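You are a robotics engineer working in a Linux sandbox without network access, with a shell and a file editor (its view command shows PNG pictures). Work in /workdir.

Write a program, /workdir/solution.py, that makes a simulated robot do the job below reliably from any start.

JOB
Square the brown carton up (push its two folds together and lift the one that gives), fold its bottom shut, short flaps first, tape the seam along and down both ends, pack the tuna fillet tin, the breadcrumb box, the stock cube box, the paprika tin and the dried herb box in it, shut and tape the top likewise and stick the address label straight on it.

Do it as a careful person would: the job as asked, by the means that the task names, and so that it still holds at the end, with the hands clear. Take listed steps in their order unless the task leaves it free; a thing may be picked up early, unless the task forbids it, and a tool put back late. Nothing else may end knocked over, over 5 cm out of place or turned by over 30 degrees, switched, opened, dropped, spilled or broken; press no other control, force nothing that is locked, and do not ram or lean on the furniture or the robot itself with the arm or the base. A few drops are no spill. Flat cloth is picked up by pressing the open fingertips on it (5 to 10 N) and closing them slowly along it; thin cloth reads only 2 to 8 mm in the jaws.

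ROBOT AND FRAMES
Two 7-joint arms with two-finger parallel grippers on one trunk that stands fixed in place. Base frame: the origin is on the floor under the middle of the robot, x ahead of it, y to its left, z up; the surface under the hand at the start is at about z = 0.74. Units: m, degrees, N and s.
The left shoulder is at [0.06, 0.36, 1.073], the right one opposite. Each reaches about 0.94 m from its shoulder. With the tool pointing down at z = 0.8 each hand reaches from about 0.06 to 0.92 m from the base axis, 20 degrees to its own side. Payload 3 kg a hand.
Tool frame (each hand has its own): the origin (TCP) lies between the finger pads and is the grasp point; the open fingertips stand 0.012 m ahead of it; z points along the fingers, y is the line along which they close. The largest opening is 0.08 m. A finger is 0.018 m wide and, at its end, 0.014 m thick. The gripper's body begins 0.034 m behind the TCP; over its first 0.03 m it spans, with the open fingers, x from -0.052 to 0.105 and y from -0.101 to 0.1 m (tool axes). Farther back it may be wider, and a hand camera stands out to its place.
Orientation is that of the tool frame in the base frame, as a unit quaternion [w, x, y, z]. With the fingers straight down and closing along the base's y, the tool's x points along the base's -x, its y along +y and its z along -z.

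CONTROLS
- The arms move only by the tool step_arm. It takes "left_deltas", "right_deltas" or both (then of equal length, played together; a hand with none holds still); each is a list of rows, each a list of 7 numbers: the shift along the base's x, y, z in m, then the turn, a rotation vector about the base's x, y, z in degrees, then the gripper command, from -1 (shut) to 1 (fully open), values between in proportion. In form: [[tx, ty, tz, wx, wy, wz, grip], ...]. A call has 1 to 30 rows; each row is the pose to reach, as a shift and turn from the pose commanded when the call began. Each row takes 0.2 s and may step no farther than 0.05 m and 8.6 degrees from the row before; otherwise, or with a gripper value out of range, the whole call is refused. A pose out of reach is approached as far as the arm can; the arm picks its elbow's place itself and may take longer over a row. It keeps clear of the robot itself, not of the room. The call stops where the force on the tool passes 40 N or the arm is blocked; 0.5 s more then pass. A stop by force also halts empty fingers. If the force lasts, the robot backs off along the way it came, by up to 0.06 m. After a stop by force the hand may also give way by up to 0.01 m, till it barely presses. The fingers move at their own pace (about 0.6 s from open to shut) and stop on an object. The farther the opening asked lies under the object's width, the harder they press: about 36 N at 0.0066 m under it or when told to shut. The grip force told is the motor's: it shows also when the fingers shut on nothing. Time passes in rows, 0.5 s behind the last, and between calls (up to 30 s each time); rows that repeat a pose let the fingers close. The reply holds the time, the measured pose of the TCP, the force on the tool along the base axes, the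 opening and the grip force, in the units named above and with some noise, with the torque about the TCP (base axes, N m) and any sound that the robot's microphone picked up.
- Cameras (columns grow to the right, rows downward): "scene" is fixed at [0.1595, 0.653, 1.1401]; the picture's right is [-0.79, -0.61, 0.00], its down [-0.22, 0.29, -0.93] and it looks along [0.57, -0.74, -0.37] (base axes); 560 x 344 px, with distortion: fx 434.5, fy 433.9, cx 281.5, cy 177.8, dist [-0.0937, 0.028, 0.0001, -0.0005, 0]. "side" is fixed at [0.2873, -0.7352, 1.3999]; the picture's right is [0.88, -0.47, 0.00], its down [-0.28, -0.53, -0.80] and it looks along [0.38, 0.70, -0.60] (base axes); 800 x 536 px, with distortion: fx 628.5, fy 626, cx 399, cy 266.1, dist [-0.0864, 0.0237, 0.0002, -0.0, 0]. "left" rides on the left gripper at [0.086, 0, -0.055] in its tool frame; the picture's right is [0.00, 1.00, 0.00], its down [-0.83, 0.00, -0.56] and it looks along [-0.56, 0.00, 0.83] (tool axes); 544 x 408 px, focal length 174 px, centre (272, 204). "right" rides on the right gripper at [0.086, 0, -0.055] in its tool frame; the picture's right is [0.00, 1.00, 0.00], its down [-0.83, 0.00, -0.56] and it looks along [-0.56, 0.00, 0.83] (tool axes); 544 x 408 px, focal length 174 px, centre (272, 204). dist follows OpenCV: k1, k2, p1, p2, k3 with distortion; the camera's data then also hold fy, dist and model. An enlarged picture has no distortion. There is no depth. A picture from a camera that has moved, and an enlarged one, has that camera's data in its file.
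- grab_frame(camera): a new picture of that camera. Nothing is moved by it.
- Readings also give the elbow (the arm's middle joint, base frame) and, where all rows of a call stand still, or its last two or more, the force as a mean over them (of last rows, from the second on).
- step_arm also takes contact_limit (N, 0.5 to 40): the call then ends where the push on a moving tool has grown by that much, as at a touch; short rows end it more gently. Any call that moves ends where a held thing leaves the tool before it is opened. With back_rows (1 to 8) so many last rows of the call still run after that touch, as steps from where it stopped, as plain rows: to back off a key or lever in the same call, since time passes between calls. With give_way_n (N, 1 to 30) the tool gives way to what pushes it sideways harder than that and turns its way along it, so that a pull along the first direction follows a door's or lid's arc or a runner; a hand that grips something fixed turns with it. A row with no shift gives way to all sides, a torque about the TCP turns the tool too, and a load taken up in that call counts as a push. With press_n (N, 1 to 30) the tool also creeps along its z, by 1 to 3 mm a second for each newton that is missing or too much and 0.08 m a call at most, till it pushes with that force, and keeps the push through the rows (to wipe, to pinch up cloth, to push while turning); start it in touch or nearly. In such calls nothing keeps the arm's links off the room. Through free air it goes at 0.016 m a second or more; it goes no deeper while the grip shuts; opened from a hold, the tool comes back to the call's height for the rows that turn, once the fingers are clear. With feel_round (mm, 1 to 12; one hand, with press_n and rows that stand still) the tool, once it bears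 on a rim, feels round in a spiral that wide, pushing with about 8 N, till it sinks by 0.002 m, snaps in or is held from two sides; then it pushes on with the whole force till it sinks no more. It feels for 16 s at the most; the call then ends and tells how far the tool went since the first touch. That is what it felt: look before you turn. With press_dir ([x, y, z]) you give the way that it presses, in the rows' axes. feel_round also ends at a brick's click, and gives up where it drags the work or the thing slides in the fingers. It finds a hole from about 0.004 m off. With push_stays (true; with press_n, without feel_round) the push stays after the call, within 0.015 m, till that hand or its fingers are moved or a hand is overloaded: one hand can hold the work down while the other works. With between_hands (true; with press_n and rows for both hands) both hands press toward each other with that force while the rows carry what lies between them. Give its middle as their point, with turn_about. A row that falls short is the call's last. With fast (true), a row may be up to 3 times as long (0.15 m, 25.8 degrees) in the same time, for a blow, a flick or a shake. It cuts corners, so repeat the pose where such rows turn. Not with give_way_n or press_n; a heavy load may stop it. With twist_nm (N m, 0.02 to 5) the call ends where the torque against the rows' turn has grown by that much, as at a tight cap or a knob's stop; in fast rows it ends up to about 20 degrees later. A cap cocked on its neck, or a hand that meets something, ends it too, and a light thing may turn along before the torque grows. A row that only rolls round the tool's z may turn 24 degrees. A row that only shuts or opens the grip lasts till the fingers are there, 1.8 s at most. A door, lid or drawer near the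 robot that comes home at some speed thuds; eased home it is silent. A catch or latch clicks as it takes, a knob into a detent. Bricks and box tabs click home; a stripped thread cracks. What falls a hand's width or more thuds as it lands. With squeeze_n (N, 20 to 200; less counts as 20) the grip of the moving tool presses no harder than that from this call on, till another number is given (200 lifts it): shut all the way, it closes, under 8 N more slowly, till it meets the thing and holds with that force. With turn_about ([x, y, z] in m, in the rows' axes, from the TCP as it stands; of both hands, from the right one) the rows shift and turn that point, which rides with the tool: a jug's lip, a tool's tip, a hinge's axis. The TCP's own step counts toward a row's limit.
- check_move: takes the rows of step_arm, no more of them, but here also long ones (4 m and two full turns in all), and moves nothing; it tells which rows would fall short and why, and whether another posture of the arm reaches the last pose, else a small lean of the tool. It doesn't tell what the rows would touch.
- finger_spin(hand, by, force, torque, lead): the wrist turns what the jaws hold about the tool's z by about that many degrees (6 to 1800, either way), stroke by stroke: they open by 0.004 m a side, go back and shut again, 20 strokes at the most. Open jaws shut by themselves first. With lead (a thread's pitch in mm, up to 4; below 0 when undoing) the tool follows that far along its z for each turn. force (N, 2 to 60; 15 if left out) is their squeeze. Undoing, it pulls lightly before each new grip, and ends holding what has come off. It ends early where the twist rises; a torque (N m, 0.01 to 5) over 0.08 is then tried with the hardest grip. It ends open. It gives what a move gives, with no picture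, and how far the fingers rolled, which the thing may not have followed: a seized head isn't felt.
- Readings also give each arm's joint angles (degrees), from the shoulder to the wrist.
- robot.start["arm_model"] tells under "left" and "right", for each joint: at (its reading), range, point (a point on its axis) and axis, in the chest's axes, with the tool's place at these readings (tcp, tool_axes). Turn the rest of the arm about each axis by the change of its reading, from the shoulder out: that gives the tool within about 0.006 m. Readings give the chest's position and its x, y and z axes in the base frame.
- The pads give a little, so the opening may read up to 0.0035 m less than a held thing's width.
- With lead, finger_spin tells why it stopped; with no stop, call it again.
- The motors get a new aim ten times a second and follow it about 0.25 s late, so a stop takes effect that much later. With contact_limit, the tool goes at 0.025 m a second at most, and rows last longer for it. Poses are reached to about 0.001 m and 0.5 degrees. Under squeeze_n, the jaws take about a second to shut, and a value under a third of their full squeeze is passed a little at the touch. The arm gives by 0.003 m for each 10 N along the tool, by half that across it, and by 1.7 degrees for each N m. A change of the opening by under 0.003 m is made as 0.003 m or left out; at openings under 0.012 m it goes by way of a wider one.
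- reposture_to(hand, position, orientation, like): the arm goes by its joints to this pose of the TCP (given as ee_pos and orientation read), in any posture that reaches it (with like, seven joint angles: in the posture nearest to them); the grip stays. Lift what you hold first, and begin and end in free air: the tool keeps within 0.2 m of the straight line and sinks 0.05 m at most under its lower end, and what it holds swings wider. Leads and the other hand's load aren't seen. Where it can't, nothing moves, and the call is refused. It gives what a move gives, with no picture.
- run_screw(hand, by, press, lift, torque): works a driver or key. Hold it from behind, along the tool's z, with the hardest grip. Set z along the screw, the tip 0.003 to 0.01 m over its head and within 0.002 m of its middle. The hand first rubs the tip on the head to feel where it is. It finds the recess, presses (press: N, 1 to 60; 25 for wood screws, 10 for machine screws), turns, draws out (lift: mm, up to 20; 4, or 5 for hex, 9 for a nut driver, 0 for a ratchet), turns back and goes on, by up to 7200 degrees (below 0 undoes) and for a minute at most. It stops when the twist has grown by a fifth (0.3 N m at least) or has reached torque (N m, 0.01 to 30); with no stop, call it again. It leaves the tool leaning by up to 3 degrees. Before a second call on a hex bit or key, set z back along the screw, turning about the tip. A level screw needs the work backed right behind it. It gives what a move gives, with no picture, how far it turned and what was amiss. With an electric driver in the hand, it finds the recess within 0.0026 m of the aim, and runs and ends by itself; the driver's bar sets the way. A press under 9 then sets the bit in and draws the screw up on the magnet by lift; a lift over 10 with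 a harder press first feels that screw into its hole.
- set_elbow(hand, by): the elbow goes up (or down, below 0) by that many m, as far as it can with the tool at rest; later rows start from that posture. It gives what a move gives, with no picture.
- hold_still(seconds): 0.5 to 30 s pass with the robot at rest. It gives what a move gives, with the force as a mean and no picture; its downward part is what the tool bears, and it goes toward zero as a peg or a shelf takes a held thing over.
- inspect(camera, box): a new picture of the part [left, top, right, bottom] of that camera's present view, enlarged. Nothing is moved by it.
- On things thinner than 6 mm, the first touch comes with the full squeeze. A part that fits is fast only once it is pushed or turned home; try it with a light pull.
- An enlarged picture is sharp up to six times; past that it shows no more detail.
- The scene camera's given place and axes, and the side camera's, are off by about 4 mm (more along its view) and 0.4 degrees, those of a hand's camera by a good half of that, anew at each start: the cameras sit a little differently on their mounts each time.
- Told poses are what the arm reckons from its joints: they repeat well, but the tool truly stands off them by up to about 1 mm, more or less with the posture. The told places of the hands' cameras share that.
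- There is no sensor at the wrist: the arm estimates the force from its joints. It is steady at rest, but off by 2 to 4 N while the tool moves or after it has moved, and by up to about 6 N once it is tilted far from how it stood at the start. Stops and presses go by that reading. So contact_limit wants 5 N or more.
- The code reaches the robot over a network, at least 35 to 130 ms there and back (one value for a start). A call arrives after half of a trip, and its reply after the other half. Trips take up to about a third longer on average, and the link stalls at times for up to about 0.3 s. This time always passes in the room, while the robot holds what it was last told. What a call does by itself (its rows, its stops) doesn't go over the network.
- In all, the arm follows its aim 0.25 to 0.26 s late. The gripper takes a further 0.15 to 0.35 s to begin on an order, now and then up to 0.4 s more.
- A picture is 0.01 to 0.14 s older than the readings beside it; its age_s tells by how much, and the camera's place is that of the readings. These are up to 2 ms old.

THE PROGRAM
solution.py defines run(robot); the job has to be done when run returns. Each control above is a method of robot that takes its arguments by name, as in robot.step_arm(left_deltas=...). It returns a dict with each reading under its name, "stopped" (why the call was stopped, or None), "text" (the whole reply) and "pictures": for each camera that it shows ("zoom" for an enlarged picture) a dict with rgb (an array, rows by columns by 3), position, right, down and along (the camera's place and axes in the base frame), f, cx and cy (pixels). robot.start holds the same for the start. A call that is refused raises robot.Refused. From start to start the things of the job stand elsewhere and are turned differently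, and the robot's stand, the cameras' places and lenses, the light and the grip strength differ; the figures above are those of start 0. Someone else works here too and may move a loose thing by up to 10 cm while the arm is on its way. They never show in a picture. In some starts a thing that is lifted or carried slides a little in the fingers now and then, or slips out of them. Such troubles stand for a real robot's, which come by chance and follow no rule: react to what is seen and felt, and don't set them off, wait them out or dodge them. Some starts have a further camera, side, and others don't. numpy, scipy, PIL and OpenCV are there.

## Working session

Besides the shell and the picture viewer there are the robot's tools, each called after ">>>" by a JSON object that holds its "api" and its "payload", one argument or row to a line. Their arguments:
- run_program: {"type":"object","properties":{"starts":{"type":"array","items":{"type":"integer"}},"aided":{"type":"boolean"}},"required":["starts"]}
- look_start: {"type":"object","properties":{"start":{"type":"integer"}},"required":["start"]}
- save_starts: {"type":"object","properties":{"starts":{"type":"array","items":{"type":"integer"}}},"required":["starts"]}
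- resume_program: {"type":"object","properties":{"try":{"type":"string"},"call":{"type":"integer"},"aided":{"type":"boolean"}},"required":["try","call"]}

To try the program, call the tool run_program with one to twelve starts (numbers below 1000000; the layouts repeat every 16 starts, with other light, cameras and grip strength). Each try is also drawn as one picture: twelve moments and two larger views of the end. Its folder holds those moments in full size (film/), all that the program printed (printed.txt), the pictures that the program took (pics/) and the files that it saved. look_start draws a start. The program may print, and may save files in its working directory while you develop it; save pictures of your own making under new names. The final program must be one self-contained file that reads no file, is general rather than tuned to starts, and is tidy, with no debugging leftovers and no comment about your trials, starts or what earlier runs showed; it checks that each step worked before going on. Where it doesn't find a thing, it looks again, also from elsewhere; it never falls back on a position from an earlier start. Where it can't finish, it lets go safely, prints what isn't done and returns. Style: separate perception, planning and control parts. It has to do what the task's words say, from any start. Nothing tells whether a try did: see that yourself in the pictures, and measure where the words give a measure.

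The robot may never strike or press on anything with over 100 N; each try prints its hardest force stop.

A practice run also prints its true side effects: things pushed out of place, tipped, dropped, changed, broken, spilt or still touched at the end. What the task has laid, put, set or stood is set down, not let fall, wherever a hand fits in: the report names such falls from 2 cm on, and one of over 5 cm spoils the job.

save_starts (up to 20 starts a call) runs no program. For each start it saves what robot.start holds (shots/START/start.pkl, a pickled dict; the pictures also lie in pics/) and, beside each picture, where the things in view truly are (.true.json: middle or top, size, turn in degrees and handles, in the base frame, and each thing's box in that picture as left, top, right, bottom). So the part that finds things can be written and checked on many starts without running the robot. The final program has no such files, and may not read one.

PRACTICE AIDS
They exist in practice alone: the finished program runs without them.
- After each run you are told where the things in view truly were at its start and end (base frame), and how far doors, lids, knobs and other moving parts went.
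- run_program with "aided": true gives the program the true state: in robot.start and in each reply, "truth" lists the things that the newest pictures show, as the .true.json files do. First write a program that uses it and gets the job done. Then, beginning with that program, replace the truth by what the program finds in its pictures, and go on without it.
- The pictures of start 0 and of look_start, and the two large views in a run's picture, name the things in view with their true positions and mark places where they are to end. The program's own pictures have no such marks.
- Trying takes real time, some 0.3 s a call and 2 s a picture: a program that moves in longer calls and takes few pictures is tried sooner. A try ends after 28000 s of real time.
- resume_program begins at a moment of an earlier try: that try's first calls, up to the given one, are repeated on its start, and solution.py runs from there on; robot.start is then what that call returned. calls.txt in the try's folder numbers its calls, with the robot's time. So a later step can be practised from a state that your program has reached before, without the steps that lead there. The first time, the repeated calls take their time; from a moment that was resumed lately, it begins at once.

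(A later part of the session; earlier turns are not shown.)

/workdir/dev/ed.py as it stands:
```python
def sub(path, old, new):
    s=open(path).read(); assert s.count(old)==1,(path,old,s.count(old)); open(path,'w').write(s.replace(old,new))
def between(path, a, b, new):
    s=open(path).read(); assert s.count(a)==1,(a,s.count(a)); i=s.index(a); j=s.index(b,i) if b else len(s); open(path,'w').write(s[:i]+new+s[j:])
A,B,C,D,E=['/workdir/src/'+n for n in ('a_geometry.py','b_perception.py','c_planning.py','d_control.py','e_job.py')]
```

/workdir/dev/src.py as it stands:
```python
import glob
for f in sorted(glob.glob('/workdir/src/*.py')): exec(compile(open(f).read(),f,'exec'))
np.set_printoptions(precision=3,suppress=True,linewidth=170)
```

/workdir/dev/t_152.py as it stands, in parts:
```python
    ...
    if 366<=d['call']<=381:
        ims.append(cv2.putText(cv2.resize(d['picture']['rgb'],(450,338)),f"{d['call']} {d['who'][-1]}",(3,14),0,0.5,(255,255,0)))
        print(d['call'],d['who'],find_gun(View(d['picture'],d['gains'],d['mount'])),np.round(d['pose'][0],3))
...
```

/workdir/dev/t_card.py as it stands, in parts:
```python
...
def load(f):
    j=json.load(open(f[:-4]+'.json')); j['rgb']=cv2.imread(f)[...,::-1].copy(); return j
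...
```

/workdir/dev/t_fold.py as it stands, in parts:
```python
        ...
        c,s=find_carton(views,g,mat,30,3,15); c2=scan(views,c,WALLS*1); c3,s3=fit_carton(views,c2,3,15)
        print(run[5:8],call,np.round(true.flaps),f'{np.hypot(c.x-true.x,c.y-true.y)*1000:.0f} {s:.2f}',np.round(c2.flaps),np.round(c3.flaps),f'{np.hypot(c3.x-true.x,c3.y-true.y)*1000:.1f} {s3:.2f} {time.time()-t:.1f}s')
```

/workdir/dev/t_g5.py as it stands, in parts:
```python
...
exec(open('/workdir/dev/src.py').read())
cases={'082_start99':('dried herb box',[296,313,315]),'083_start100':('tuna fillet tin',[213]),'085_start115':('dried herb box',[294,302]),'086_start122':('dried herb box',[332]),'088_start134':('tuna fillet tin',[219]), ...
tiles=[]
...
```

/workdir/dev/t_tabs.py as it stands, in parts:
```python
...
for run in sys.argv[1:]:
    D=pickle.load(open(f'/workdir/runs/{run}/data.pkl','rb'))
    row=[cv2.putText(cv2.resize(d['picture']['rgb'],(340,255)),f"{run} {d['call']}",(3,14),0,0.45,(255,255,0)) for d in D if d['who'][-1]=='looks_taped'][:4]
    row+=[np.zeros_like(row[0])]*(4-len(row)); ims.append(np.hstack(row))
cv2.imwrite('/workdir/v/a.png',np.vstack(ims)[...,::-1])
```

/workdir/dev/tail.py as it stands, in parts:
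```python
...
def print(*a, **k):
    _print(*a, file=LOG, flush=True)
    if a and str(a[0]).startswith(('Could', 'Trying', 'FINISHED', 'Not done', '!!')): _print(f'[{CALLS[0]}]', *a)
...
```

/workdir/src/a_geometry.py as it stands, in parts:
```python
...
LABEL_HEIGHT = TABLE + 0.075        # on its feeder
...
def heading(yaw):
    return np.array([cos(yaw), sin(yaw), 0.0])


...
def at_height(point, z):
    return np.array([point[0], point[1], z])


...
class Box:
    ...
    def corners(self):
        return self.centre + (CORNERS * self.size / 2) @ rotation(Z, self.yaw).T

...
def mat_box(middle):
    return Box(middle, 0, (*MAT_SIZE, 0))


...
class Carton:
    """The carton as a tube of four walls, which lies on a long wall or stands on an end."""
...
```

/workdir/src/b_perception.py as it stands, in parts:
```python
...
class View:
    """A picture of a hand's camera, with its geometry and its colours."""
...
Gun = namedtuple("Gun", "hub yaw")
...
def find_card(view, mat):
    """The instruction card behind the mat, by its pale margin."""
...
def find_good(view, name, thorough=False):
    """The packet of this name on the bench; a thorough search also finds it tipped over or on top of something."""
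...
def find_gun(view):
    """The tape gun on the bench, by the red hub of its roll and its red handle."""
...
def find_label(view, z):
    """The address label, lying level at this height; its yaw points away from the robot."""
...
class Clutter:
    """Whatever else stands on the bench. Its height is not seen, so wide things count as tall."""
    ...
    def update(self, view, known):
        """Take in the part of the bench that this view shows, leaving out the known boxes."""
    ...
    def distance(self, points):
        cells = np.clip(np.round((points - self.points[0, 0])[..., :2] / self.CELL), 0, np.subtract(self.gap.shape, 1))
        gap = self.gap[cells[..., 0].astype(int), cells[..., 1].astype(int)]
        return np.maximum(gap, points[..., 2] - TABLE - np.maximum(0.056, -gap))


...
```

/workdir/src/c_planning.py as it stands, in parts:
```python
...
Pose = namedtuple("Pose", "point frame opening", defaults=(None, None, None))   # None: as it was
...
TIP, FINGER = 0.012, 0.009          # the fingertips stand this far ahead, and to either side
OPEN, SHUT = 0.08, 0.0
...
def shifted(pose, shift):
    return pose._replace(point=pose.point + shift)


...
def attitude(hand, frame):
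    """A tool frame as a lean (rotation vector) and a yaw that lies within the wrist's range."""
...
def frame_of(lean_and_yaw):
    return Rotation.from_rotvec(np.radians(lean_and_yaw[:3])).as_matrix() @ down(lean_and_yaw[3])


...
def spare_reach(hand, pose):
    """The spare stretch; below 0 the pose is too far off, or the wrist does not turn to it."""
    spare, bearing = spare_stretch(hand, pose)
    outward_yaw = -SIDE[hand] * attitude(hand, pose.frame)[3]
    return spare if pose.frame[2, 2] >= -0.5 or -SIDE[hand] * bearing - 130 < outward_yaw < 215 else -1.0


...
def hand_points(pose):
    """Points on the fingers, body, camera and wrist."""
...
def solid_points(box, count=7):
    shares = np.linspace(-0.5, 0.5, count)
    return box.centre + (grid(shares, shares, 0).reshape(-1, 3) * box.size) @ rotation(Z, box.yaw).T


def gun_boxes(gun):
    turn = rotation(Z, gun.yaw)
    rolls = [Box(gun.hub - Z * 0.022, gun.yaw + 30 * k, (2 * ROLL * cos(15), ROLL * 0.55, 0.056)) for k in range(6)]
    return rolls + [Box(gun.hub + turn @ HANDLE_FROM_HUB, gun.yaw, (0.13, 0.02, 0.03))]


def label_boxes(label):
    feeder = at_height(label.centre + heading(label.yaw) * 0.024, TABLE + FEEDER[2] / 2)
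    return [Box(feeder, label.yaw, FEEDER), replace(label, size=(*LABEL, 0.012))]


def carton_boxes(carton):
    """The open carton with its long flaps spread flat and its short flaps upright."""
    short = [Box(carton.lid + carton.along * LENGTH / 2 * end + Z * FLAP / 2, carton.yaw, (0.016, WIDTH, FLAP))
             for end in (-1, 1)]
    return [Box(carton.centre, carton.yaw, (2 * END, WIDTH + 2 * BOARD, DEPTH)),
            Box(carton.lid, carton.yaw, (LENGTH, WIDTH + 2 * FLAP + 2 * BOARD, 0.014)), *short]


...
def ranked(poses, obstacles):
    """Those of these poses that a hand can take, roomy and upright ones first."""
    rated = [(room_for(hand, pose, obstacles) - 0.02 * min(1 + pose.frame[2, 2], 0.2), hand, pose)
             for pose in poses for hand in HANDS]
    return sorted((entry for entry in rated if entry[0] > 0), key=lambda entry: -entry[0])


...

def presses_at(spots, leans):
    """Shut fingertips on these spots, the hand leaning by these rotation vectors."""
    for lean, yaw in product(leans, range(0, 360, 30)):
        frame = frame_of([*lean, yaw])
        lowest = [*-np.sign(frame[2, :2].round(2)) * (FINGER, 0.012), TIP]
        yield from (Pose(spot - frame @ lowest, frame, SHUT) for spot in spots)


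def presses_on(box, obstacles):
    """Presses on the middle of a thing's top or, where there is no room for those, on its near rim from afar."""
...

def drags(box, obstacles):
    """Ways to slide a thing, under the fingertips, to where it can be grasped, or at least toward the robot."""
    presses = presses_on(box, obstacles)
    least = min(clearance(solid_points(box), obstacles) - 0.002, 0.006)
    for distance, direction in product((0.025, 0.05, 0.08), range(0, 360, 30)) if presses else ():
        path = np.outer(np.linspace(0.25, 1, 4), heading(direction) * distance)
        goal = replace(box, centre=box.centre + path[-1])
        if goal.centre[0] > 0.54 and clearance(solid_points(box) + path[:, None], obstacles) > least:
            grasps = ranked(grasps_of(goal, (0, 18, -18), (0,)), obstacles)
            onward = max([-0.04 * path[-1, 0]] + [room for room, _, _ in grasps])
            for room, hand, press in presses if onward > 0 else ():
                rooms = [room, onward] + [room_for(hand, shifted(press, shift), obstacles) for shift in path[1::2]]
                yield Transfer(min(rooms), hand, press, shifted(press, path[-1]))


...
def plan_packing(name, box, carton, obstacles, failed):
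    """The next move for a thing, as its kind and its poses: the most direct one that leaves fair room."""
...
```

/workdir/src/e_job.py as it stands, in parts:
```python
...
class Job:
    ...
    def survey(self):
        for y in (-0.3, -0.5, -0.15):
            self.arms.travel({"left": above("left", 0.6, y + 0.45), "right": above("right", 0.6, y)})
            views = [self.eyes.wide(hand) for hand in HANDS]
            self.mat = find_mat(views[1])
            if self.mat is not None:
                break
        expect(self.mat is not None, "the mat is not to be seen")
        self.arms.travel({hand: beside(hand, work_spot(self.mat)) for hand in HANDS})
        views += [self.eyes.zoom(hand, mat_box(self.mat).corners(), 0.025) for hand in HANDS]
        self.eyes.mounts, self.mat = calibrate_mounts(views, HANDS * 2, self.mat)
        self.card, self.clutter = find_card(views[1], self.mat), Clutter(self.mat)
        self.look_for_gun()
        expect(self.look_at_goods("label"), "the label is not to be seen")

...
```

```bash
cd /workdir; sed -n 238,280p src/b_perception.py; sed -n 346,374p src/b_perception.py; cat dev/tail.py | head -150
```

```text
                          (14, 10, 6, 4, 3, 2, 2), 0.15)
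    return mounts_of(values), at_height(values, MAT)


def packet_outlines(view, name, vivid):
    """The outlines in a picture that could be the packet of this name."""
    length, width, height = GOODS[name]
    for outline in view.outlines(PACKAGING[name], 60, vivid):
        middle = view.on_plane(outline.mean(axis=0), TABLE + height / 2)
        area = cv2.contourArea(outline.astype(np.float32)) / view.scale(middle) ** 2
        inside = view.inside(outline)
        coloured = view.mask(PACKAGING[name])[inside]
        if 0.4 < area / (length * width) < 5 and middle[0] < BACK_EDGE and view.shows(outline, 2).all() \
                and coloured.mean() > 0.25 and np.mean(coloured | view.white[inside]) > 0.6 \
                and np.median(view.brightness[inside]) > 0.22:
            surround = view.covered(Box(middle, 0, (0.14, 0.14, height))) & ~inside
            if middle[0] < CARD_ROW or view.mask("grey")[surround].mean() < 0.35:       # else a drawing on a card
                yield outline


def find_good(view, name, thorough=False):
    """The packet of this name on the bench; a thorough search also finds it tipped over or on top of something."""
    length, width, height = flat = GOODS[name]
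    on_side, on_end = (length, height, width), (width, height, length)
    # How it may lie: its size, how far it may be raised, how much of its sides may not show, and how unlikely that is.
    guesses = [(flat, 0, 0.3, 0), (flat, 0, 0.7, 0), (on_side, 0, 0.9, 0.001), (on_end, 0, 0.7, 0.002),
               (flat, 0.03, 0.7, 0.0015), (on_side, 0.03, 0.7, 0.002)]
    best, least = None, 0.0045
    for vivid in (0, 0.06, 0.16):       # a neighbour's dull hue can run into the packet's
        for outline in packet_outlines(view, name, vivid):
            for size, raised, shaded, penalty in guesses if thorough else guesses[:1]:
                box, misfit = fit_box(view, outline, size, raised, shaded)
                misfit += penalty + 0.0007 * bool(vivid)
                if misfit < least:
                    best, least = box, misfit
                if misfit < 0.002:
                    break
        if least < 0.003:
            break
    return best


def find_gun(view):


class Clutter:
    """Whatever else stands on the bench. Its height is not seen, so wide things count as tall."""
    CELL = 0.004

    def __init__(self, mat):
        self.points = grid(np.arange(0.52, 0.98, self.CELL), mat[1] + np.arange(0.05, 0.75, self.CELL), TABLE)
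        self.taken = np.zeros(self.points.shape[:2], bool)
        self.gap = np.ones(self.taken.shape)

    def update(self, view, known):
        """Take in the part of the bench that this view shows, leaving out the known boxes."""
        patterned = cv2.morphologyEx(view.brightness, cv2.MORPH_GRADIENT, np.ones((3, 3))) > 0.12 * view.brightness
        other = morph((view.unlike["brown"] > 0.07) | (view.brightness < 0.24) | patterned, cv2.MORPH_OPEN, 3)
        for box in known:
            other &= ~view.covered(replace(box, size=tuple(np.add(box.size, 0.016))))
        other = morph(other, cv2.MORPH_CLOSE, 9)
        levels = [view.pixels(self.points + Z * height) for height in (0.01, 0.025)]
        taken = np.all([view.sample(other, pixels) > 0.5 for pixels in levels], axis=0)
        self.taken = morph(np.where(view.shows(levels[0]) & view.shows(levels[1]), taken, self.taken), cv2.MORPH_OPEN, 5)
        inward, outward = (cv2.distanceTransform(mask.astype(np.uint8), cv2.DIST_L2, 3) for mask in (self.taken, ~self.taken))
        self.gap = (np.minimum(outward, 100) - inward) * self.CELL

    def distance(self, points):
        cells = np.clip(np.round((points - self.points[0, 0])[..., :2] / self.CELL), 0, np.subtract(self.gap.shape, 1))
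        gap = self.gap[cells[..., 0].astype(int), cells[..., 1].astype(int)]
        return np.maximum(gap, points[..., 2] - TABLE - np.maximum(0.056, -gap))


# ------------------------------ dev tail ------------------------------
import pickle, time as _time
np.set_printoptions(precision=3, suppress=True, linewidth=200)
DATA = []; TRUTH = {}; CALLS = [0]
_print = print; LOG = open('log.txt', 'w')
def print(*a, **k):
    _print(*a, file=LOG, flush=True)
    if a and str(a[0]).startswith(('Could', 'Trying', 'FINISHED', 'Not done', '!!')): _print(f'[{CALLS[0]}]', *a)
class Spy:
    def __init__(s, r): s.r = r; s.start = r.start; s.Refused = r.Refused
    def __getattr__(s, n):
        def f(**k):
            CALLS[0] += 1
            t0 = _time.time()
            try: out = getattr(s.r, n)(**k)
            except s.r.Refused as e:
                print(f'!! refused after {_time.time()-t0:.0f} s:', e); raise
            s.took = _time.time() - t0
            if s.took > 40: print(f'!! slow call {s.took:.0f} s')
            if n in ('inspect', 'grab_frame'):
                TRUTH.clear(); TRUTH.update({t['name']: t for t in out.get('truth', [])})
                s.pic = next(iter(out['pictures'].values()))
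            elif n in ('step_arm', 'reposture_to', 'set_elbow'):
                import traceback
                who = [f.name for f in traceback.extract_stack() if hasattr(Job, f.name)]
                H = [h for h in HANDS if h + '_deltas' in k or k.get('hand') == h]
                o = ' '.join(f"{h[0].upper()} p{np.array(out[h+'_ee_pos'])} F{np.round(out[h+'_wrist_force']).astype(int)} o{out[h+'_opening']*1000:.0f} g{out[h+'_grasp_force']:.0f} q{','.join(str(round(q)) for q in out[h+'_joint angles'])}" for h in H)
                ex = [l[:150] for l in out['text'].splitlines() if l.startswith('heard') or 'out of reach' in l or 'itself' in l]
                print(f"  [{CALLS[0]}] {who[-1] if who else ''} {o}", *ex, (out['stopped'] or '')[:90])
            return out
        return f
def true_carton(T, guess):
    F = {k.split()[2] + ' ' + k.split()[3]: t for k, t in T.items() if k.startswith('brown carton') and k.endswith('flap')}
    if 'brown carton' not in T: return None
    C = T['brown carton']; f = np.array(C['centre'])
    sk = T['brown carton right wall']['now'] if 'brown carton right wall' in T else (180 - T['brown carton back wall']['now'] if 'brown carton back wall' in T else None)
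    if sk is None: return None
    u = heading(C['yaw'])
    if C['tilt'] < 30:
        m = f + u * WIDTH / 2 * cos(sk)
        return Carton(m[0], m[1], C['yaw'], sk, lying=True)
    on_flaps = f[2] > 0.83; end = 'bottom' if on_flaps else 'top'
    piv = {k.split()[0]: np.array(t['pivot']) for k, t in F.items()}
    for k, t in F.items():
        if k.endswith(end): piv[k.split()[0]] = np.array(t['pivot'])
    piv['front'] = f
    if 'brown carton back wall' in T: piv['back'] = np.array(T['brown carton back wall']['centre'])
    m = (piv['front'] + piv['back']) / 2 if 'back' in piv else (piv['left'] + piv['right']) / 2
    yaw = wrap(C['yaw'], 180)
    s = (piv['front'] - m) * [1, 1, 0]; s = unit(s) * np.sign(s[1])
    sk = sk if (heading(yaw) @ s > 0) == (sk < 90) else 180 - sk
    folds = list(guess.flaps)
    for k, t in F.items():
        if k.endswith(end):
            d = np.array(t['pivot']) - m
            name = ('left' if d[1] > 0 else 'right') if k.split()[0] in ('front', 'back') else ('far' if d[0] > 0 else 'near')
            folds[WALLS.index(name)] = t['now']
    return Carton(m[0], m[1], yaw, sk, on_flaps=on_flaps, flaps=tuple(folds))
SUPPORT = [0]; _fit = fit_carton
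def fit_carton(*a, **k):
    r = _fit(*a, **k); SUPPORT[0] = r[1]; return r
_fc = find_carton
def find_carton(*a, **k):
    r = _fc(*a, **k); SUPPORT[0] = r[1]; return r
def noisy(f):
    def g(*a, **k):
        r = f(*a, **k); print(f'   {f.__name__} [{CALLS[0]}]', np.array(r) if isinstance(r, Seat) else r); return r
    return g
find_seat, seam_is_taped, end_is_taped, lies_in, find_gun = map(noisy, (find_seat, seam_is_taped, end_is_taped, lies_in, find_gun))
def show(c):
    return 'None' if c is None else f"({c.x:.4f},{c.y:.4f}) yaw {c.yaw:.1f} skew {c.skew:.1f} flaps {np.round(c.flaps).astype(int)}"
def injector(job, drops):
    '''drops: list of (method name, nth play in it, share of its rows): the held thing is let fall there.'''
    import traceback; orig = job.arms.play; counts = {}
    def play(rows, options):
        who = [f.name for f in traceback.extract_stack() if hasattr(Job, f.name)][-1]
        counts[who] = counts.get(who, 0) + 1
        for name, n, share in drops:
            if name == who and n == counts[who]:
                orig(rows[:max(1, round(share * len(rows)))], options); hand = next(iter(rows[0])); a = job.arms.aim[hand]
                print(f'!! drop in {who} {n} at', a.point)
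                orig([{hand: a._replace(opening=min(job.arms.pose(hand).opening + 0.014, 0.08))}] * 6, {})
                if 'label' in who: orig([{hand: job.arms.aim[hand]._replace(point=a.point - a.frame[:, 2] * k * 0.01)} for k in (1, 2, 3, 3, 3)], {})
                orig([{hand: job.arms.aim[hand]._replace(opening=0.0)}] * 4, {})
                raise Stalled('the held thing left the tool')
        return orig(rows, options)
    job.arms.play = play
def dev_run(robot, first=0, last=99, oracle=False, save=True, setup=None, drops=None):
    spy = Spy(robot); job = Job(spy); pics = []
    for name in ('wide', 'zoom'):
        def wrapit(orig):
            def f(hand, *a):
                v = orig(hand, *a); import traceback
                who = [f.name for f in traceback.extract_stack() if hasattr(Job, f.name)]
                pics.append(dict(TRUTH))
                if save: DATA.append(dict(call=CALLS[0], who=who, hand=hand, picture=v.picture, truth=dict(TRUTH), mount=job.eyes.mounts[hand], gains=job.eyes.gains[hand], pose=tuple(job.arms.pose(hand)), mat=job.mat))
                return v
            return f
        setattr(job.eyes, name, wrapit(getattr(job.eyes, name)))
    def spy_locate(orig):
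        def f(*a, **k):
            pics.clear(); n = len(DATA); guess = a[0] if a else Carton(0, 0, 0)
            try: c = orig(*a, **k)
            except Stalled as e:
                if not oracle: raise
                print('   locate stalled', e); c = None
            T = {}
            for t in pics: T.update(t)
            t = true_carton(T, guess) if T else None
            if T and t is None or (T and not t.lying and sum(k.endswith('flap') for k in T) < 4 and oracle):
                spy.grab_frame(camera='scene'); T.update(TRUTH); t = true_carton(T, guess)
            print(f'   LOCATE [{CALLS[0]}] seen', show(c), f's{SUPPORT[0]:.2f} | true', show(t))
            for d in DATA[n:]: d['guess'] = guess.__dict__; d['true'] = t and t.__dict__; d['group'] = n
            if oracle and t: job.carton = c = t
            return c
        return f
    job.locate = spy_locate(job.locate); job.locate_flat = spy_locate(job.locate_flat)
    if setup: setup(job)
    if drops:
        key = next(t for t in robot.start['truth'] if t['name'] == 'brown carton')['centre']
        chosen = min(drops, key=lambda k: np.hypot(k[0] - key[0], k[1] - key[1])); chosen = drops[chosen]
        last = chosen[0]; injector(job, chosen[1:])
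    t0 = _time.time()
    try:
        if 'experiment' in globals(): experiment(job)
        steps = job.steps()
        for i, (title, step) in list(enumerate(steps))[first:last + 1]:
            print(f'== {i} {title} [{CALLS[0]}] t={job.arms.reading["t"]} real {_time.time()-t0:.0f}')
            pickle.dump(dict(mat=job.mat, mounts=job.eyes.mounts, gains=job.eyes.gains, carton=job.carton and job.carton.__dict__, gun=job.gun and tuple(job.gun), goods=list(job.goods)), open(f'state{i}.pkl', 'wb'))
            if not job.attempt(title, step): break
        else:
            if first < 99: print('FINISHED', CALLS[0], f'real {_time.time()-t0:.0f}')
    finally:
        if save: pickle.dump(DATA, open('data.pkl', 'wb'))
        print('\n'.join(['.' * 150] * 0))
def resumed(path, park=False):
    def setup(job):
        S = pickle.load(open(path, 'rb')); job.mat = S['mat']; job.eyes.mounts = S['mounts']; job.eyes.gains = S['gains']
        job.carton = S['carton'] and Carton(**S['carton']); job.gun = Gun(*S['gun'])
        for h in HANDS:
            if job.arms.reading[h + '_grasp_force'] > 3: job.arms.aim[h] = job.arms.aim[h]._replace(opening=0.0)
        job.goods = dict.fromkeys(S['goods']); job.clutter = Clutter(job.mat)
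        if park:
            for h in HANDS: job.arms.park(h)
    return setup
```

```bash
cd /workdir; cat > dev/t_172.py <<'EOF'
from src import *
import pickle
D=pickle.load(open('/workdir/runs/116_start172/data.pkl','rb'))
ims=[]
for d in D:
    if 272<=d['call']<=330 and d['hand']=='left' and 'locate' not in d['who']:
        v=View(d['picture'],d['gains'],d['mount'])
        ims.append(cv2.putText(cv2.resize(d['picture']['rgb'],(544,408)),f"{d['call']} {d['who'][-1]}",(3,14),0,0.5,(255,255,0)))
        print(d['call'],d['who'],find_good(v,'stock cube box',True),np.round(d['pose'][0],3))
ims=(ims+[ims[0]*0]*4)[:4]
cv2.imwrite('/workdir/v/a.png',np.vstack([np.hstack(ims[:2]),np.hstack(ims[2:])])[...,::-1])
EOF
python dev/t_172.py; grep -n "search L" runs/116_start172/log.txt | sed -n 8,20p | cut -c1-100; grep -n "BACK_EDGE\|CARD_ROW" src/*.py
```

```text
276 ['attempt', 'pack', 'approach', 'look_at_goods', 'search'] Box(centre=array([0.844, 0.116, 0.752]), yaw=np.float64(-55.829014841973795), size=(0.068, 0.034, 0.024)) [0.68  0.022 1.05 ]
278 ['attempt', 'pack', 'approach', 'look_closely'] Box(centre=array([0.846, 0.115, 0.752]), yaw=np.float64(-57.240641061307194), size=(0.068, 0.034, 0.024)) [0.831 0.117 0.886]
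285 ['attempt', 'pack', 'approach', 'look_at_goods', 'search'] Box(centre=array([0.921, 0.153, 0.752]), yaw=np.float64(-73.06322371199646), size=(0.068, 0.034, 0.024)) [0.677 0.021 1.046]
299 ['attempt', 'pack', 'approach', 'look_at_goods', 'search'] Box(centre=array([0.921, 0.153, 0.752]), yaw=np.float64(-73.87640437832609), size=(0.068, 0.034, 0.024)) [0.681 0.022 1.051]
313 ['attempt', 'pack', 'approach', 'look_at_goods', 'search'] Box(centre=array([0.921, 0.153, 0.752]), yaw=np.float64(-73.85060559626326), size=(0.068, 0.034, 0.024)) [0.68  0.022 1.05 ]
327 ['attempt', 'pack', 'approach', 'look_at_goods', 'search'] Box(centre=array([0.921, 0.153, 0.752]), yaw=np.float64(-73.32276622247078), size=(0.068, 0.034, 0.024)) [0.68  0.021 1.05 ]
297:  [312] search L p[0.68  0.022 1.05 ] F[ 0  1 -1] o80 g0 q35,30,-8,80,5,70,26 
309:  [326] search L p[0.68  0.021 1.05 ] F[-1  0  2] o80 g0 q38,30,-12,80,7,70,25 
321:  [340] search L p[0.68  0.022 1.05 ] F[0 0 2] o80 g0 q41,31,-17,80,9,71,24 
333:  [354] search L p[0.68  0.022 1.051] F[0 0 0] o80 g0 q45,32,-22,79,12,71,22 
345:  [368] search L p[0.681 0.022 1.051] F[ 0 -1  3] o80 g0 q47,32,-25,79,14,72,21 
357:  [382] search L p[0.68  0.022 1.051] F[-2  0 -1] o80 g0 q50,33,-28,79,16,72,20 
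369:  [396] search L p[0.68  0.021 1.05 ] F[1 1 1] o80 g0 q52,34,-32,79,18,73,19 
387:  [416] search L p[0.68  0.021 1.051] F[2 1 2] o80 g0 q55,34,-35,79,20,73,18 
399:  [430] search L p[0.68  0.021 1.051] F[1 0 1] o80 g0 q56,35,-38,79,22,73,17 
411:  [444] search L p[0.68  0.021 1.051] F[-1  0  1] o80 g0 q57,36,-40,79,23,74,16 
423:  [458] search L p[0.68  0.022 1.05 ] F[ 2  0 -1] o80 g0 q59,36,-42,79,24,74,16 
435:  [472] search L p[0.68  0.021 1.05 ] F[1 1 1] o80 g0 q59,37,-43,78,25,74,15 
447:  [486] search L p[0.68  0.021 1.05 ] F[-2 -1  2] o80 g0 q61,38,-45,78,27,74,15 
src/a_geometry.py:29:CARD_ROW, BACK_EDGE = 0.90, 1.02    # along x: where instruction cards begin, and where loose things end
src/b_perception.py:250:        if 0.4 < area / (length * width) < 5 and middle[0] < BACK_EDGE and view.shows(outline, 2).all() \
src/b_perception.py:254:            if middle[0] < CARD_ROW or view.mask("grey")[surround].mean() < 0.35:       # else a drawing on a card
```

View /workdir/v/a.png

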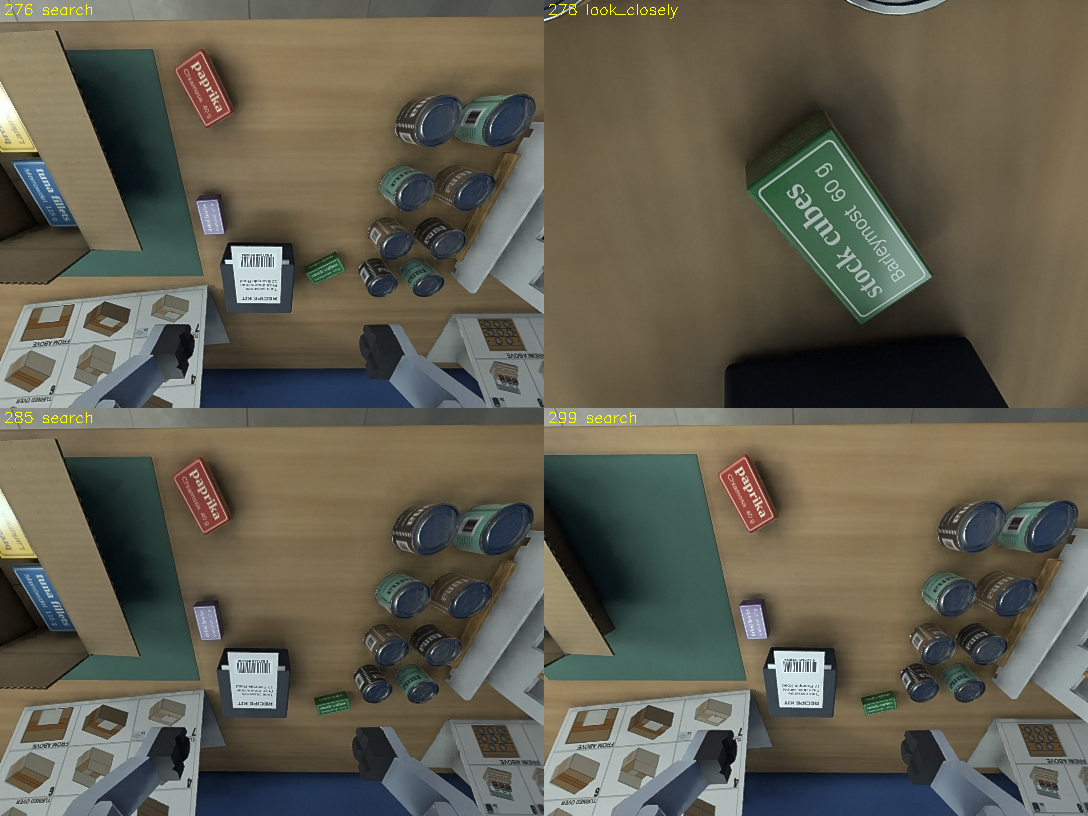

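```bash
cd /workdir; cat > dev/t_172b.py <<'EOF'
from src import *
import pickle, time
np.set_printoptions(precision=3, suppress=True, linewidth=200)
D=pickle.load(open('/workdir/runs/116_start172/data.pkl','rb'))
S=pickle.load(open('/workdir/runs/116_start172/state9.pkl','rb'))
mat=S['mat']; carton=Carton(**S['carton']); gun=Gun(*S['gun'])
V={d['call']:View(d['picture'],d['gains'],d['mount']) for d in D if d['call']<=285}
first=[d for d in D if d['hand']=='right'][0]
card=find_card(View(first['picture'],first['gains'],first['mount']),mat)
clutter=Clutter(mat)
for c in (276,285):
    v=V[c]; goods={n:find_good(v,n,True) for n in S['goods']}; label=find_label(v,LABEL_HEIGHT)
    clutter.update(v,[*filter(None,goods.values()),*label_boxes(label),mat_box(mat),*carton_boxes(carton)])
name='stock cube box'; box=goods[name]
obs=[card,clutter,*gun_boxes(gun),*label_boxes(label),*[b for n,b in goods.items() if n!=name],*carton_boxes(carton)]
if __name__=='__main__':
    print(card, label_boxes(label)); print('box clearance',[round(o.distance(solid_points(box)).min(),3) for o in obs[:2]])
    t=time.time(); P=presses_on(box,obs); print(len(P),time.time()-t)
    for r,h,p in P: print(round(r,4),h,p.point,attitude(h,p.frame),spare_reach(h,p))
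    print(plan_packing(name,box,carton,obs,[]))
    im=np.clip(128+clutter.gap*3000,0,255).astype(np.uint8)
    im=cv2.cvtColor(im,cv2.COLOR_GRAY2BGR)
    for o in obs:
        if isinstance(o,Box):
            c=((o.corners()-clutter.points[0,0])[:,:2]/clutter.CELL)[:,::-1]
            cv2.polylines(im,[cv2.convexHull(c.astype(np.int32))],True,(0,0,255))
    c=((box.corners()-clutter.points[0,0])[:,:2]/clutter.CELL)[:,::-1]; cv2.polylines(im,[cv2.convexHull(c.astype(np.int32))],True,(0,255,0))
    cv2.imwrite('/workdir/v/a.png',cv2.resize(im,None,fx=4,fy=4,interpolation=cv2.INTER_NEAREST))
EOF
python dev/t_172b.py
```

```text
Card(foot=array([ 0.924, -0.325,  0.74 ]), yaw=8) [Box(centre=array([ 0.841, -0.007,  0.777]), yaw=np.float64(-0.8933355011131852), size=(0.118, 0.12, 0.075)), Box(centre=array([ 0.817, -0.006,  0.815]), yaw=np.float64(-0.8933355011131852), size=(0.114, 0.076, 0.012))]
box clearance [np.float64(0.222), np.float64(0.013)]
0 2.446729898452759
(None, None)
```

View /workdir/v/a.png

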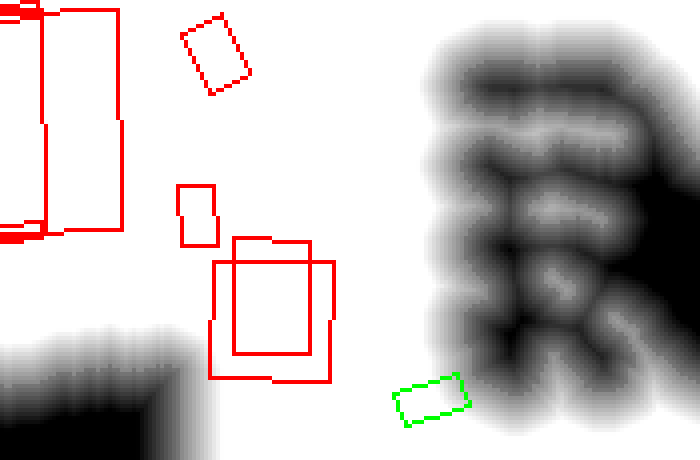

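```bash
cd /workdir; cat > dev/t_172c.py <<'EOF'
exec(open('/workdir/dev/t_172b.py').read().split("if __name__")[0])
middle=at_height(box.centre,box.top)
rim = solid_points(replace(box, centre=middle, size=tuple(np.subtract(box.size, 0.022))), 3)
print(rim[np.argsort(rim[:,0])])
res=[]
for si,spot in enumerate(rim[np.argsort(rim[:,0])[:7]]):
  for direction in range(-150,-29,15):
    for tilt in (15,20,25,30,35,40,45,50):
      for yaw in range(0,360,15):
        frame=frame_of([*(heading(direction)*tilt),yaw])
        lowest=[*-np.sign(frame[2,:2].round(2))*(FINGER,0.012),TIP]
        p=Pose(spot-frame@lowest,frame,SHUT)
        back=-frame[:,2]
        reach=min(spare_reach('left',shifted(p,s)) for s in (0,back*0.06,at_height([0,0],0.9-p.point[2])))
        if reach<0.004: continue
        pts=hand_points(p); sweep=pts+back*np.arange(0,0.1,0.015)[:,None,None]
        cl=[obs[k].distance(sweep).min() for k in (1,9,10)]
        res.append((min(cl),si,direction,tilt,yaw,round(reach,3),np.round(cl,3)))
res.sort(key=lambda r:-r[0])
for r in res[:25]: print(r)
EOF
time python dev/t_172c.py
```

```text
[[0.909 0.173 0.764]
 [0.914 0.175 0.764]
 [0.915 0.151 0.764]
 [0.92  0.177 0.764]
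 [0.921 0.153 0.764]
 [0.922 0.129 0.764]
 [0.927 0.155 0.764]
 [0.928 0.131 0.764]
 [0.934 0.133 0.764]]
(np.float64(0.015280000865459442), 5, -75, 40, 270, np.float64(0.012), array([0.015, 0.018, 0.038]))
(np.float64(0.013260052939161437), 5, -75, 45, 270, np.float64(0.022), array([0.013, 0.014, 0.034]))
(np.float64(0.011460000649094582), 2, -60, 45, 285, np.float64(0.011), array([0.011, 0.012, 0.024]))
(np.float64(0.011460000649094582), 4, -60, 45, 285, np.float64(0.007), array([0.011, 0.014, 0.024]))
(np.float64(0.011460000649094582), 5, -105, 35, 105, np.float64(0.015), array([0.011, 0.014, 0.029]))
(np.float64(0.010954400524497032), 2, -60, 40, 285, np.float64(0.004), array([0.011, 0.016, 0.03 ]))
(np.float64(0.009692627256241204), 2, -75, 35, 285, np.float64(0.012), array([0.01 , 0.025, 0.046]))
(np.float64(0.009692627256241204), 4, -75, 35, 285, np.float64(0.008), array([0.01 , 0.027, 0.047]))
(np.float64(0.009692627256241204), 5, -90, 35, 270, np.float64(0.012), array([0.01 , 0.024, 0.046]))
(np.float64(0.009637088442182917), 5, -75, 50, 270, np.float64(0.03), array([0.01 , 0.01 , 0.029]))
(np.float64(0.007640000432729721), 5, -105, 40, 105, np.float64(0.029), array([0.008, 0.014, 0.026]))
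(np.float64(0.007640000432729721), 5, -105, 45, 105, np.float64(0.041), array([0.008, 0.014, 0.022]))
(np.float64(0.007640000432729721), 5, -105, 50, 105, np.float64(0.052), array([0.008, 0.013, 0.018]))
(np.float64(0.006937971534826793), 6, -60, 50, 285, np.float64(0.008), array([0.01 , 0.007, 0.021]))
(np.float64(0.005606425932679016), 2, -75, 40, 285, np.float64(0.024), array([0.006, 0.024, 0.041]))
(np.float64(0.005606425932679016), 4, -75, 40, 285, np.float64(0.019), array([0.006, 0.025, 0.043]))
(np.float64(0.005606425932679016), 5, -90, 40, 270, np.float64(0.025), array([0.006, 0.024, 0.046]))
(np.float64(0.005606425932679016), 6, -75, 40, 285, np.float64(0.014), array([0.006, 0.025, 0.045]))
(np.float64(0.005545927979852137), 4, -60, 50, 285, np.float64(0.012), array([0.01 , 0.006, 0.02 ]))
(np.float64(0.005477200262248516), 5, -120, 35, 105, np.float64(0.01), array([0.005, 0.02 , 0.042]))
(np.float64(0.004486602429459285), 2, -60, 50, 285, np.float64(0.017), array([0.01 , 0.004, 0.02 ]))
(np.float64(0.004158975839371276), 5, -90, 35, 105, np.float64(0.009), array([0.019, 0.004, 0.019]))
(np.float64(0.0038200002163648605), 0, -60, 35, 300, np.float64(0.006), array([0.004, 0.015, 0.034]))
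(np.float64(0.0038200002163648605), 2, -60, 45, 270, np.float64(0.008), array([0.004, 0.017, 0.034]))
(np.float64(0.0038200002163648605), 2, -60, 50, 270, np.float64(0.014), array([0.004, 0.009, 0.025]))
real	0m7.888s
user	0m6.565s
sys	0m1.488s
```

```bash
cd /workdir; cat > /tmp/e.py <<'EOF'
exec(open('/workdir/dev/ed.py').read())
between(C,'def presses_at(','def drags(','''def presses_at(spots, leans, yaw_step):
    """Shut fingertips on these spots, the hand leaning by these rotation vectors."""
    for lean, yaw in product(leans, range(0, 360, yaw_step)):
        frame = frame_of([*lean, yaw])
        lowest = [*-np.sign(frame[2, :2].round(2)) * (FINGER, 0.012), TIP]
        yield from (Pose(spot - frame @ lowest, frame, SHUT) for spot in spots)


def presses_on(box, obstacles):
    """Presses on the middle of a thing's top or, where there is no room for those, on its near rim or any, from afar."""
    middle = at_height(box.centre, box.top)
    rim = solid_points(replace(box, centre=middle, size=tuple(np.subtract(box.size, 0.022))), 3)
    slight = [np.zeros(3)] + [heading(direction) * tilt for direction in range(0, 360, 45) for tilt in (12, 24, 36)]
    steep = [heading(direction) * tilt for direction in range(-150, -29, 15) for tilt in (20, 30, 40, 50, 60)]
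    presses = []
    for choice in (([middle], slight, 30), (rim[np.argsort(rim[:, 0])[[0, 1, 4]]], steep, 30), (rim, steep, 15)):
        presses = sorted(presses + ranked(presses_at(*choice), obstacles), key=lambda entry: -entry[0])
        if presses and presses[0][0] >= 0.004:
            break
    return presses[:12]


''')
EOF
python /tmp/e.py; cat > dev/t_172d.py <<'EOF'
exec(open('/workdir/dev/t_172b.py').read().split("if __name__")[0])
for k in range(8):
    t=time.time(); kind,plan=plan_packing(name,box,carton,obs,[])
    print(np.round(box.centre,3),kind,plan and (round(plan.room,4),plan.hand,plan.grasp.point,attitude(plan.hand,plan.grasp.frame),plan.release.point-plan.grasp.point),f'{time.time()-t:.1f}s')
    if kind!='drag': break
    box=replace(box,centre=box.centre+plan.release.point-plan.grasp.point)
EOF
python dev/t_172d.py
```

```text
[0.921 0.153 0.752] None None 14.7s
```

```bash
cd /workdir; cat > dev/t_rim.py <<'EOF'
from src import *
import pickle
ims=[]
for run,a,b in (('111_start171',127,162),('115_start161',0,400),('111_start165',100,140)):
  D=pickle.load(open(f'/workdir/runs/{run}/data.pkl','rb'))
  n=0
  for d in D:
    if a<=d['call']<=b and 'look_for_gun' in d['who']:
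        v=View(d['picture'],d['gains'],d['mount']); g=find_gun(v)
        if g is None and n<3:
            n+=1; print(run,d['call'],np.round(d['pose'][0],3))
            ims.append(cv2.putText(cv2.resize(d['picture']['rgb'],(450,338)),f"{run} {d['call']}",(3,14),0,0.5,(255,255,0)))
ims=(ims+[ims[0]*0]*9)[:9]
cv2.imwrite('/workdir/v/a.png',np.vstack([np.hstack(ims[i:i+3]) for i in (0,3,6)])[...,::-1])
EOF
python dev/t_rim.py; sed -n 1,133p src/b_perception.py; sed -n 40,60p src/a_geometry.py; sed -n 261,302p src/c_planning.py
```

```text
111_start171 127 [ 0.66  -0.661  1.05 ]
111_start171 129 [ 0.66  -0.551  1.051]
111_start171 131 [ 0.66  -0.751  1.05 ]
115_start161 103 [ 0.66  -0.608  1.051]
115_start161 105 [ 0.66  -0.498  1.051]
115_start161 107 [ 0.66  -0.698  1.05 ]


# =============================================================================
# Perception
# =============================================================================

WOOD = np.array([0.418, 0.335, 0.247])      # shares of red, green and blue in the bench
# Each colour is a stretch, from pale to deep, in the plane of
# (red less blue, green less their mean), both as shares of the sum.
COLOURS = {
    "blue": ((-0.045, -0.003), (-0.32, -0.012)),
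    "yellow": ((0.075, 0.020), (0.38, 0.095)),
    "green": ((0.000, 0.028), (-0.03, 0.220)),
    "red": ((0.045, -0.020), (0.55, -0.200)),
    "purple": ((-0.018, -0.032), (-0.14, -0.200)),
    "brown": ((0.150, 0.001), (0.23, 0.001)),
    "orange": ((0.330, -0.008), (0.55, -0.030)),
    "mat": ((-0.045, 0.055), (-0.075, 0.070)),
    "grey": ((-0.020, 0.000), (0.02, 0.000)),
}
PACKAGING = dict(zip(GOODS, ("blue", "yellow", "green", "red", "purple")))
FRINGES = {"red": "purple", "yellow": "green", "green": "mat"}      # colour: whose blurred rim mimics it


def morph(mask, operation, size):
    kernel = cv2.getStructuringElement(cv2.MORPH_ELLIPSE, (size, size))
    return cv2.morphologyEx(mask.astype(np.uint8), operation, kernel) > 0


def hulls(mask, least_area):
    contours = cv2.findContours(mask.astype(np.uint8), cv2.RETR_EXTERNAL, cv2.CHAIN_APPROX_SIMPLE)[0]
    return [cv2.convexHull(c)[:, 0].astype(float) for c in contours if cv2.contourArea(c) >= least_area]


def white_balance(picture):
    """Gains that give the bench its true colour and a brightness of one half."""
    rgb = picture["rgb"].astype(np.float32) / 255
    hue, saturation, value = cv2.split(cv2.cvtColor(rgb, cv2.COLOR_RGB2HSV))
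    wood = rgb[(hue > 15) & (hue < 50) & (saturation > 0.28) & (saturation < 0.6) & (value > 0.25)]
    if len(wood) < 2000:
        return np.ones(3, np.float32)
    total = wood.sum(axis=1, keepdims=True)
    return (WOOD / np.median(wood / total, axis=0) * 1.5 / np.median(total)).astype(np.float32)


class View:
    """A picture of a hand's camera, with its geometry and its colours."""

    def __init__(self, picture, gains, mount):
        self.picture = picture
        self.focal = picture["f"]
        self.middle = np.array([picture["cx"], picture["cy"]]) - 0.5
        self.origin, self.axes = self.placed(mount)
        rgb = cv2.GaussianBlur(picture["rgb"].astype(np.float32) / 255 * gains, (0, 0), 0.7)
        red, green, blue = cv2.split(rgb)
        total = red + green + blue + 0.01
        self.shape = total.shape
        self.brightness = total / 3
        warm, leafy = (red - blue) / total, (green - (red + blue) / 2) / total * 2.5
        self.warm, self.leafy, self.deep_red = warm, leafy, (warm > 0.12) & (leafy < -0.17)
        self.greener = 3 * (green - red * WOOD[1] / WOOD[0])        # than wood or cardboard, in light or shade
        self.tone = np.dstack([self.greener, 2 * (blue - red * WOOD[2] / WOOD[0]), self.brightness])
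        self.unlike, self.vivid = {}, {}
        for colour, ((x0, y0), (x1, y1)) in COLOURS.items():
            x, y, dx, dy = warm - x0, leafy - y0 * 2.5, x1 - x0, (y1 - y0) * 2.5
            depth = np.clip((x * dx + y * dy) / (dx * dx + dy * dy), 0, 1)
            self.unlike[colour], self.vivid[colour] = np.hypot(x - depth * dx, y - depth * dy), depth * self.brightness
        self.least_unlike = np.min(list(self.unlike.values()), axis=0)
        self.white = (self.brightness > 0.55) & (self.unlike["grey"] < 0.07)

    def placed(self, mount):
        """The camera's place and axes, given the shift and turn of its mount."""
        axes = np.array([self.picture[name] for name in ("right", "down", "along")])
        turn = Rotation.from_rotvec(np.radians(mount[3:])).as_matrix()
        return np.array(self.picture["position"]) + mount[:3] @ axes, turn @ axes

    def pixels(self, points, mount=None):
        origin, axes = (self.origin, self.axes) if mount is None else self.placed(mount)
        local = (points - origin) @ axes.T
        return self.middle + self.focal * local[..., :2] / np.maximum(local[..., 2:], 1e-2)

    def on_plane(self, pixels, z):
        rays = (np.asarray(pixels, float) - self.middle) / self.focal @ self.axes[:2] + self.axes[2]
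        return self.origin + rays * (z - self.origin[2]) / np.minimum(rays[..., 2:], -1e-3)

    def scale(self, points):
        """Pixels per metre at these points."""
        return self.focal / np.maximum((points - self.origin) @ self.axes[2], 1e-2)

    def shows(self, pixels, margin=0):
        return np.all((pixels >= margin) & (pixels <= np.array(self.shape[::-1]) - 1 - margin), axis=-1)

    def sample(self, image, pixels):
        places = pixels.reshape(len(pixels), -1, 2).astype(np.float32)
        values = cv2.remap(image.astype(np.float32), places, None, cv2.INTER_LINEAR)
        return values.reshape(pixels.shape[:-1] + image.shape[2:])

    def mask(self, colour):
        return (self.unlike[colour] <= self.least_unlike) & (self.brightness > 0.1)

    def share(self, colour, points):
        """How much of each of these points shows this colour."""
        return self.sample(self.mask(colour), self.pixels(points))

    def outlines(self, colour, least_area, vivid):
        """The convex outlines of the patches of one colour that are at least this vivid."""
        mask = self.mask(colour) & (self.vivid[colour] >= vivid)
        if colour in FRINGES:
            mask &= ~morph(morph(self.mask(FRINGES[colour]), cv2.MORPH_OPEN, 5), cv2.MORPH_DILATE, 7)
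        mask |= self.white & morph(morph(mask, cv2.MORPH_OPEN, 3), cv2.MORPH_DILATE, 9)       # print and gloss
        core = morph(morph(mask, cv2.MORPH_CLOSE, 3), cv2.MORPH_OPEN, 5)
        rim = self.unlike[colour] < np.minimum(self.unlike["brown"], self.unlike["mat"])
        return hulls(morph(core, cv2.MORPH_CLOSE, 9) | (morph(core, cv2.MORPH_DILATE, 5) & rim), least_area)

    def inside(self, outline):
        return cv2.fillConvexPoly(np.zeros(self.shape, np.uint8), outline.astype(np.int32), 1) > 0

    def covered(self, box):
        """The part of the picture that a box takes up."""
        return self.inside(cv2.convexHull(self.pixels(box.corners()).astype(np.float32))[:, 0])

    def edges_near(self, ends, reach, image):
        """For short strokes in the picture: their normals, the offset of the best edge and its strength."""
        tangents = ends[:, 1] - ends[:, 0]
        tangents /= np.linalg.norm(tangents, axis=1, keepdims=True) + 1e-9
        normals = tangents[:, ::-1] * [1, -1]
        offsets = np.arange(-reach - 1.5, reach + 1.6, 0.5)
        places = ends[:, :1] + normals[:, None] * offsets[:, None]
        profile = np.mean([self.sample(image, places + tangents[:, None] * slide) for slide in (-3, -1, 1, 3)], axis=0)
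        steps = np.linalg.norm((profile[:, 6:] - profile[:, :-6]).reshape(len(ends), len(offsets) - 6, -1), axis=2)
        best = np.argmax(steps * (1 - 0.4 * (offsets[3:-3] / reach) ** 2), axis=1)
        return normals, offsets[3:-3][best], steps.max(axis=1) * self.shows(places[:, [0, -1]], 3).all(axis=1)

    "stock cube box": (0.068, 0.034, 0.024),
    "paprika tin": (0.066, 0.042, 0.030),
    "dried herb box": (0.060, 0.036, 0.026),
}
LABEL = (0.114, 0.076)
LABEL_HEIGHT = TABLE + 0.075        # on its feeder
FEEDER = (0.118, 0.120, 0.075)
ROLL, HUB, ROLLER = 0.054, 0.0368, 0.012        # radii on the tape gun
GUN_TOP = TABLE + 0.050                         # the gun lies on its side
GRIP_FROM_HUB = np.array([-0.073, -0.025, -0.019])
HANDLE_FROM_HUB = np.array([-0.128, -0.025, -0.021])
HANDLE_ENDS = (-0.012, 0.120)                   # along the tool's x, when it is held
ROLLER_FROM_GRIP = np.array([0.1765, -0.036, -0.003])


def sin(degrees):
    return np.sin(np.radians(degrees))


def cos(degrees):
    return np.cos(np.radians(degrees))
# ---- tape gun -------------------------------------------------------------------------------------

def gun_grasp(gun, backward=False):
    """The hand on the gun's handle; backward, its camera is over the roll."""
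    return Pose(gun.hub + rotation(Z, gun.yaw) @ GRIP_FROM_HUB, down(gun.yaw + 180 * backward), 0.05)


def seated(pose, seat):
    """The pose that puts a gun which has shifted in the fingers where this pose would put one that has not."""
    frame = pose.frame @ rotation(Y, -seat.sag)
    return pose._replace(point=pose.point + pose.frame[:, 0] * seat.slide - frame[:, 2] * seat.sink, frame=frame)


def gun_swing(carton):
    """Poses that stand the level gun up over its roller, so far to the right that it has room to fall flat."""
    poses = []
    for pitch in range(0, 90, 15):
        below = (ROLLER_FROM_GRIP[0] + ROLLER) * sin(pitch) + (GUN_TOP + GRIP_FROM_HUB[2] - TABLE) * cos(pitch)
        y = max(carton.y - np.interp(pitch, (30, 75), (0.27, 0.335)), -0.64)
        yaw = np.interp(pitch, (0, 45, 90), (0, -65, -90))
        poses.append(Pose(np.array([0.62, y, TABLE + SKIM + below]), rotation(heading(90 + yaw), pitch) @ down(yaw)))
    return poses + [Pose(poses[-1].point, rolling(carton, 0, 0, 0).frame)]


def round_corner(carton):
    """Poses that take the hanging gun from there to behind the far wall."""
    return [shifted(rolling(carton, END + 0.034, -0.04, 22), -carton.across * 0.13), rolling(carton, END + 0.03, -0.04, 5)]


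def over_end(carton, name):
    """The hand with its camera out beyond an end wall."""
    outward = carton.wall(name)[1]
    return Pose(carton.lid + outward * END + Z * 0.09, tool_frame(-Z, outward))


def rolling(carton, along, height, lean, twist=0):
    """The gun hanging over the seam, its roller here from the lid's middle, its head leaning ahead, the hand twisted on."""
    ahead = carton.along * sin(lean) - Z * cos(lean)
    gun = np.column_stack([ahead, np.cross(-carton.across, ahead), -carton.across])
    return Pose(carton.lid + carton.along * along + Z * height - gun @ ROLLER_FROM_GRIP, gun @ down(twist))
```

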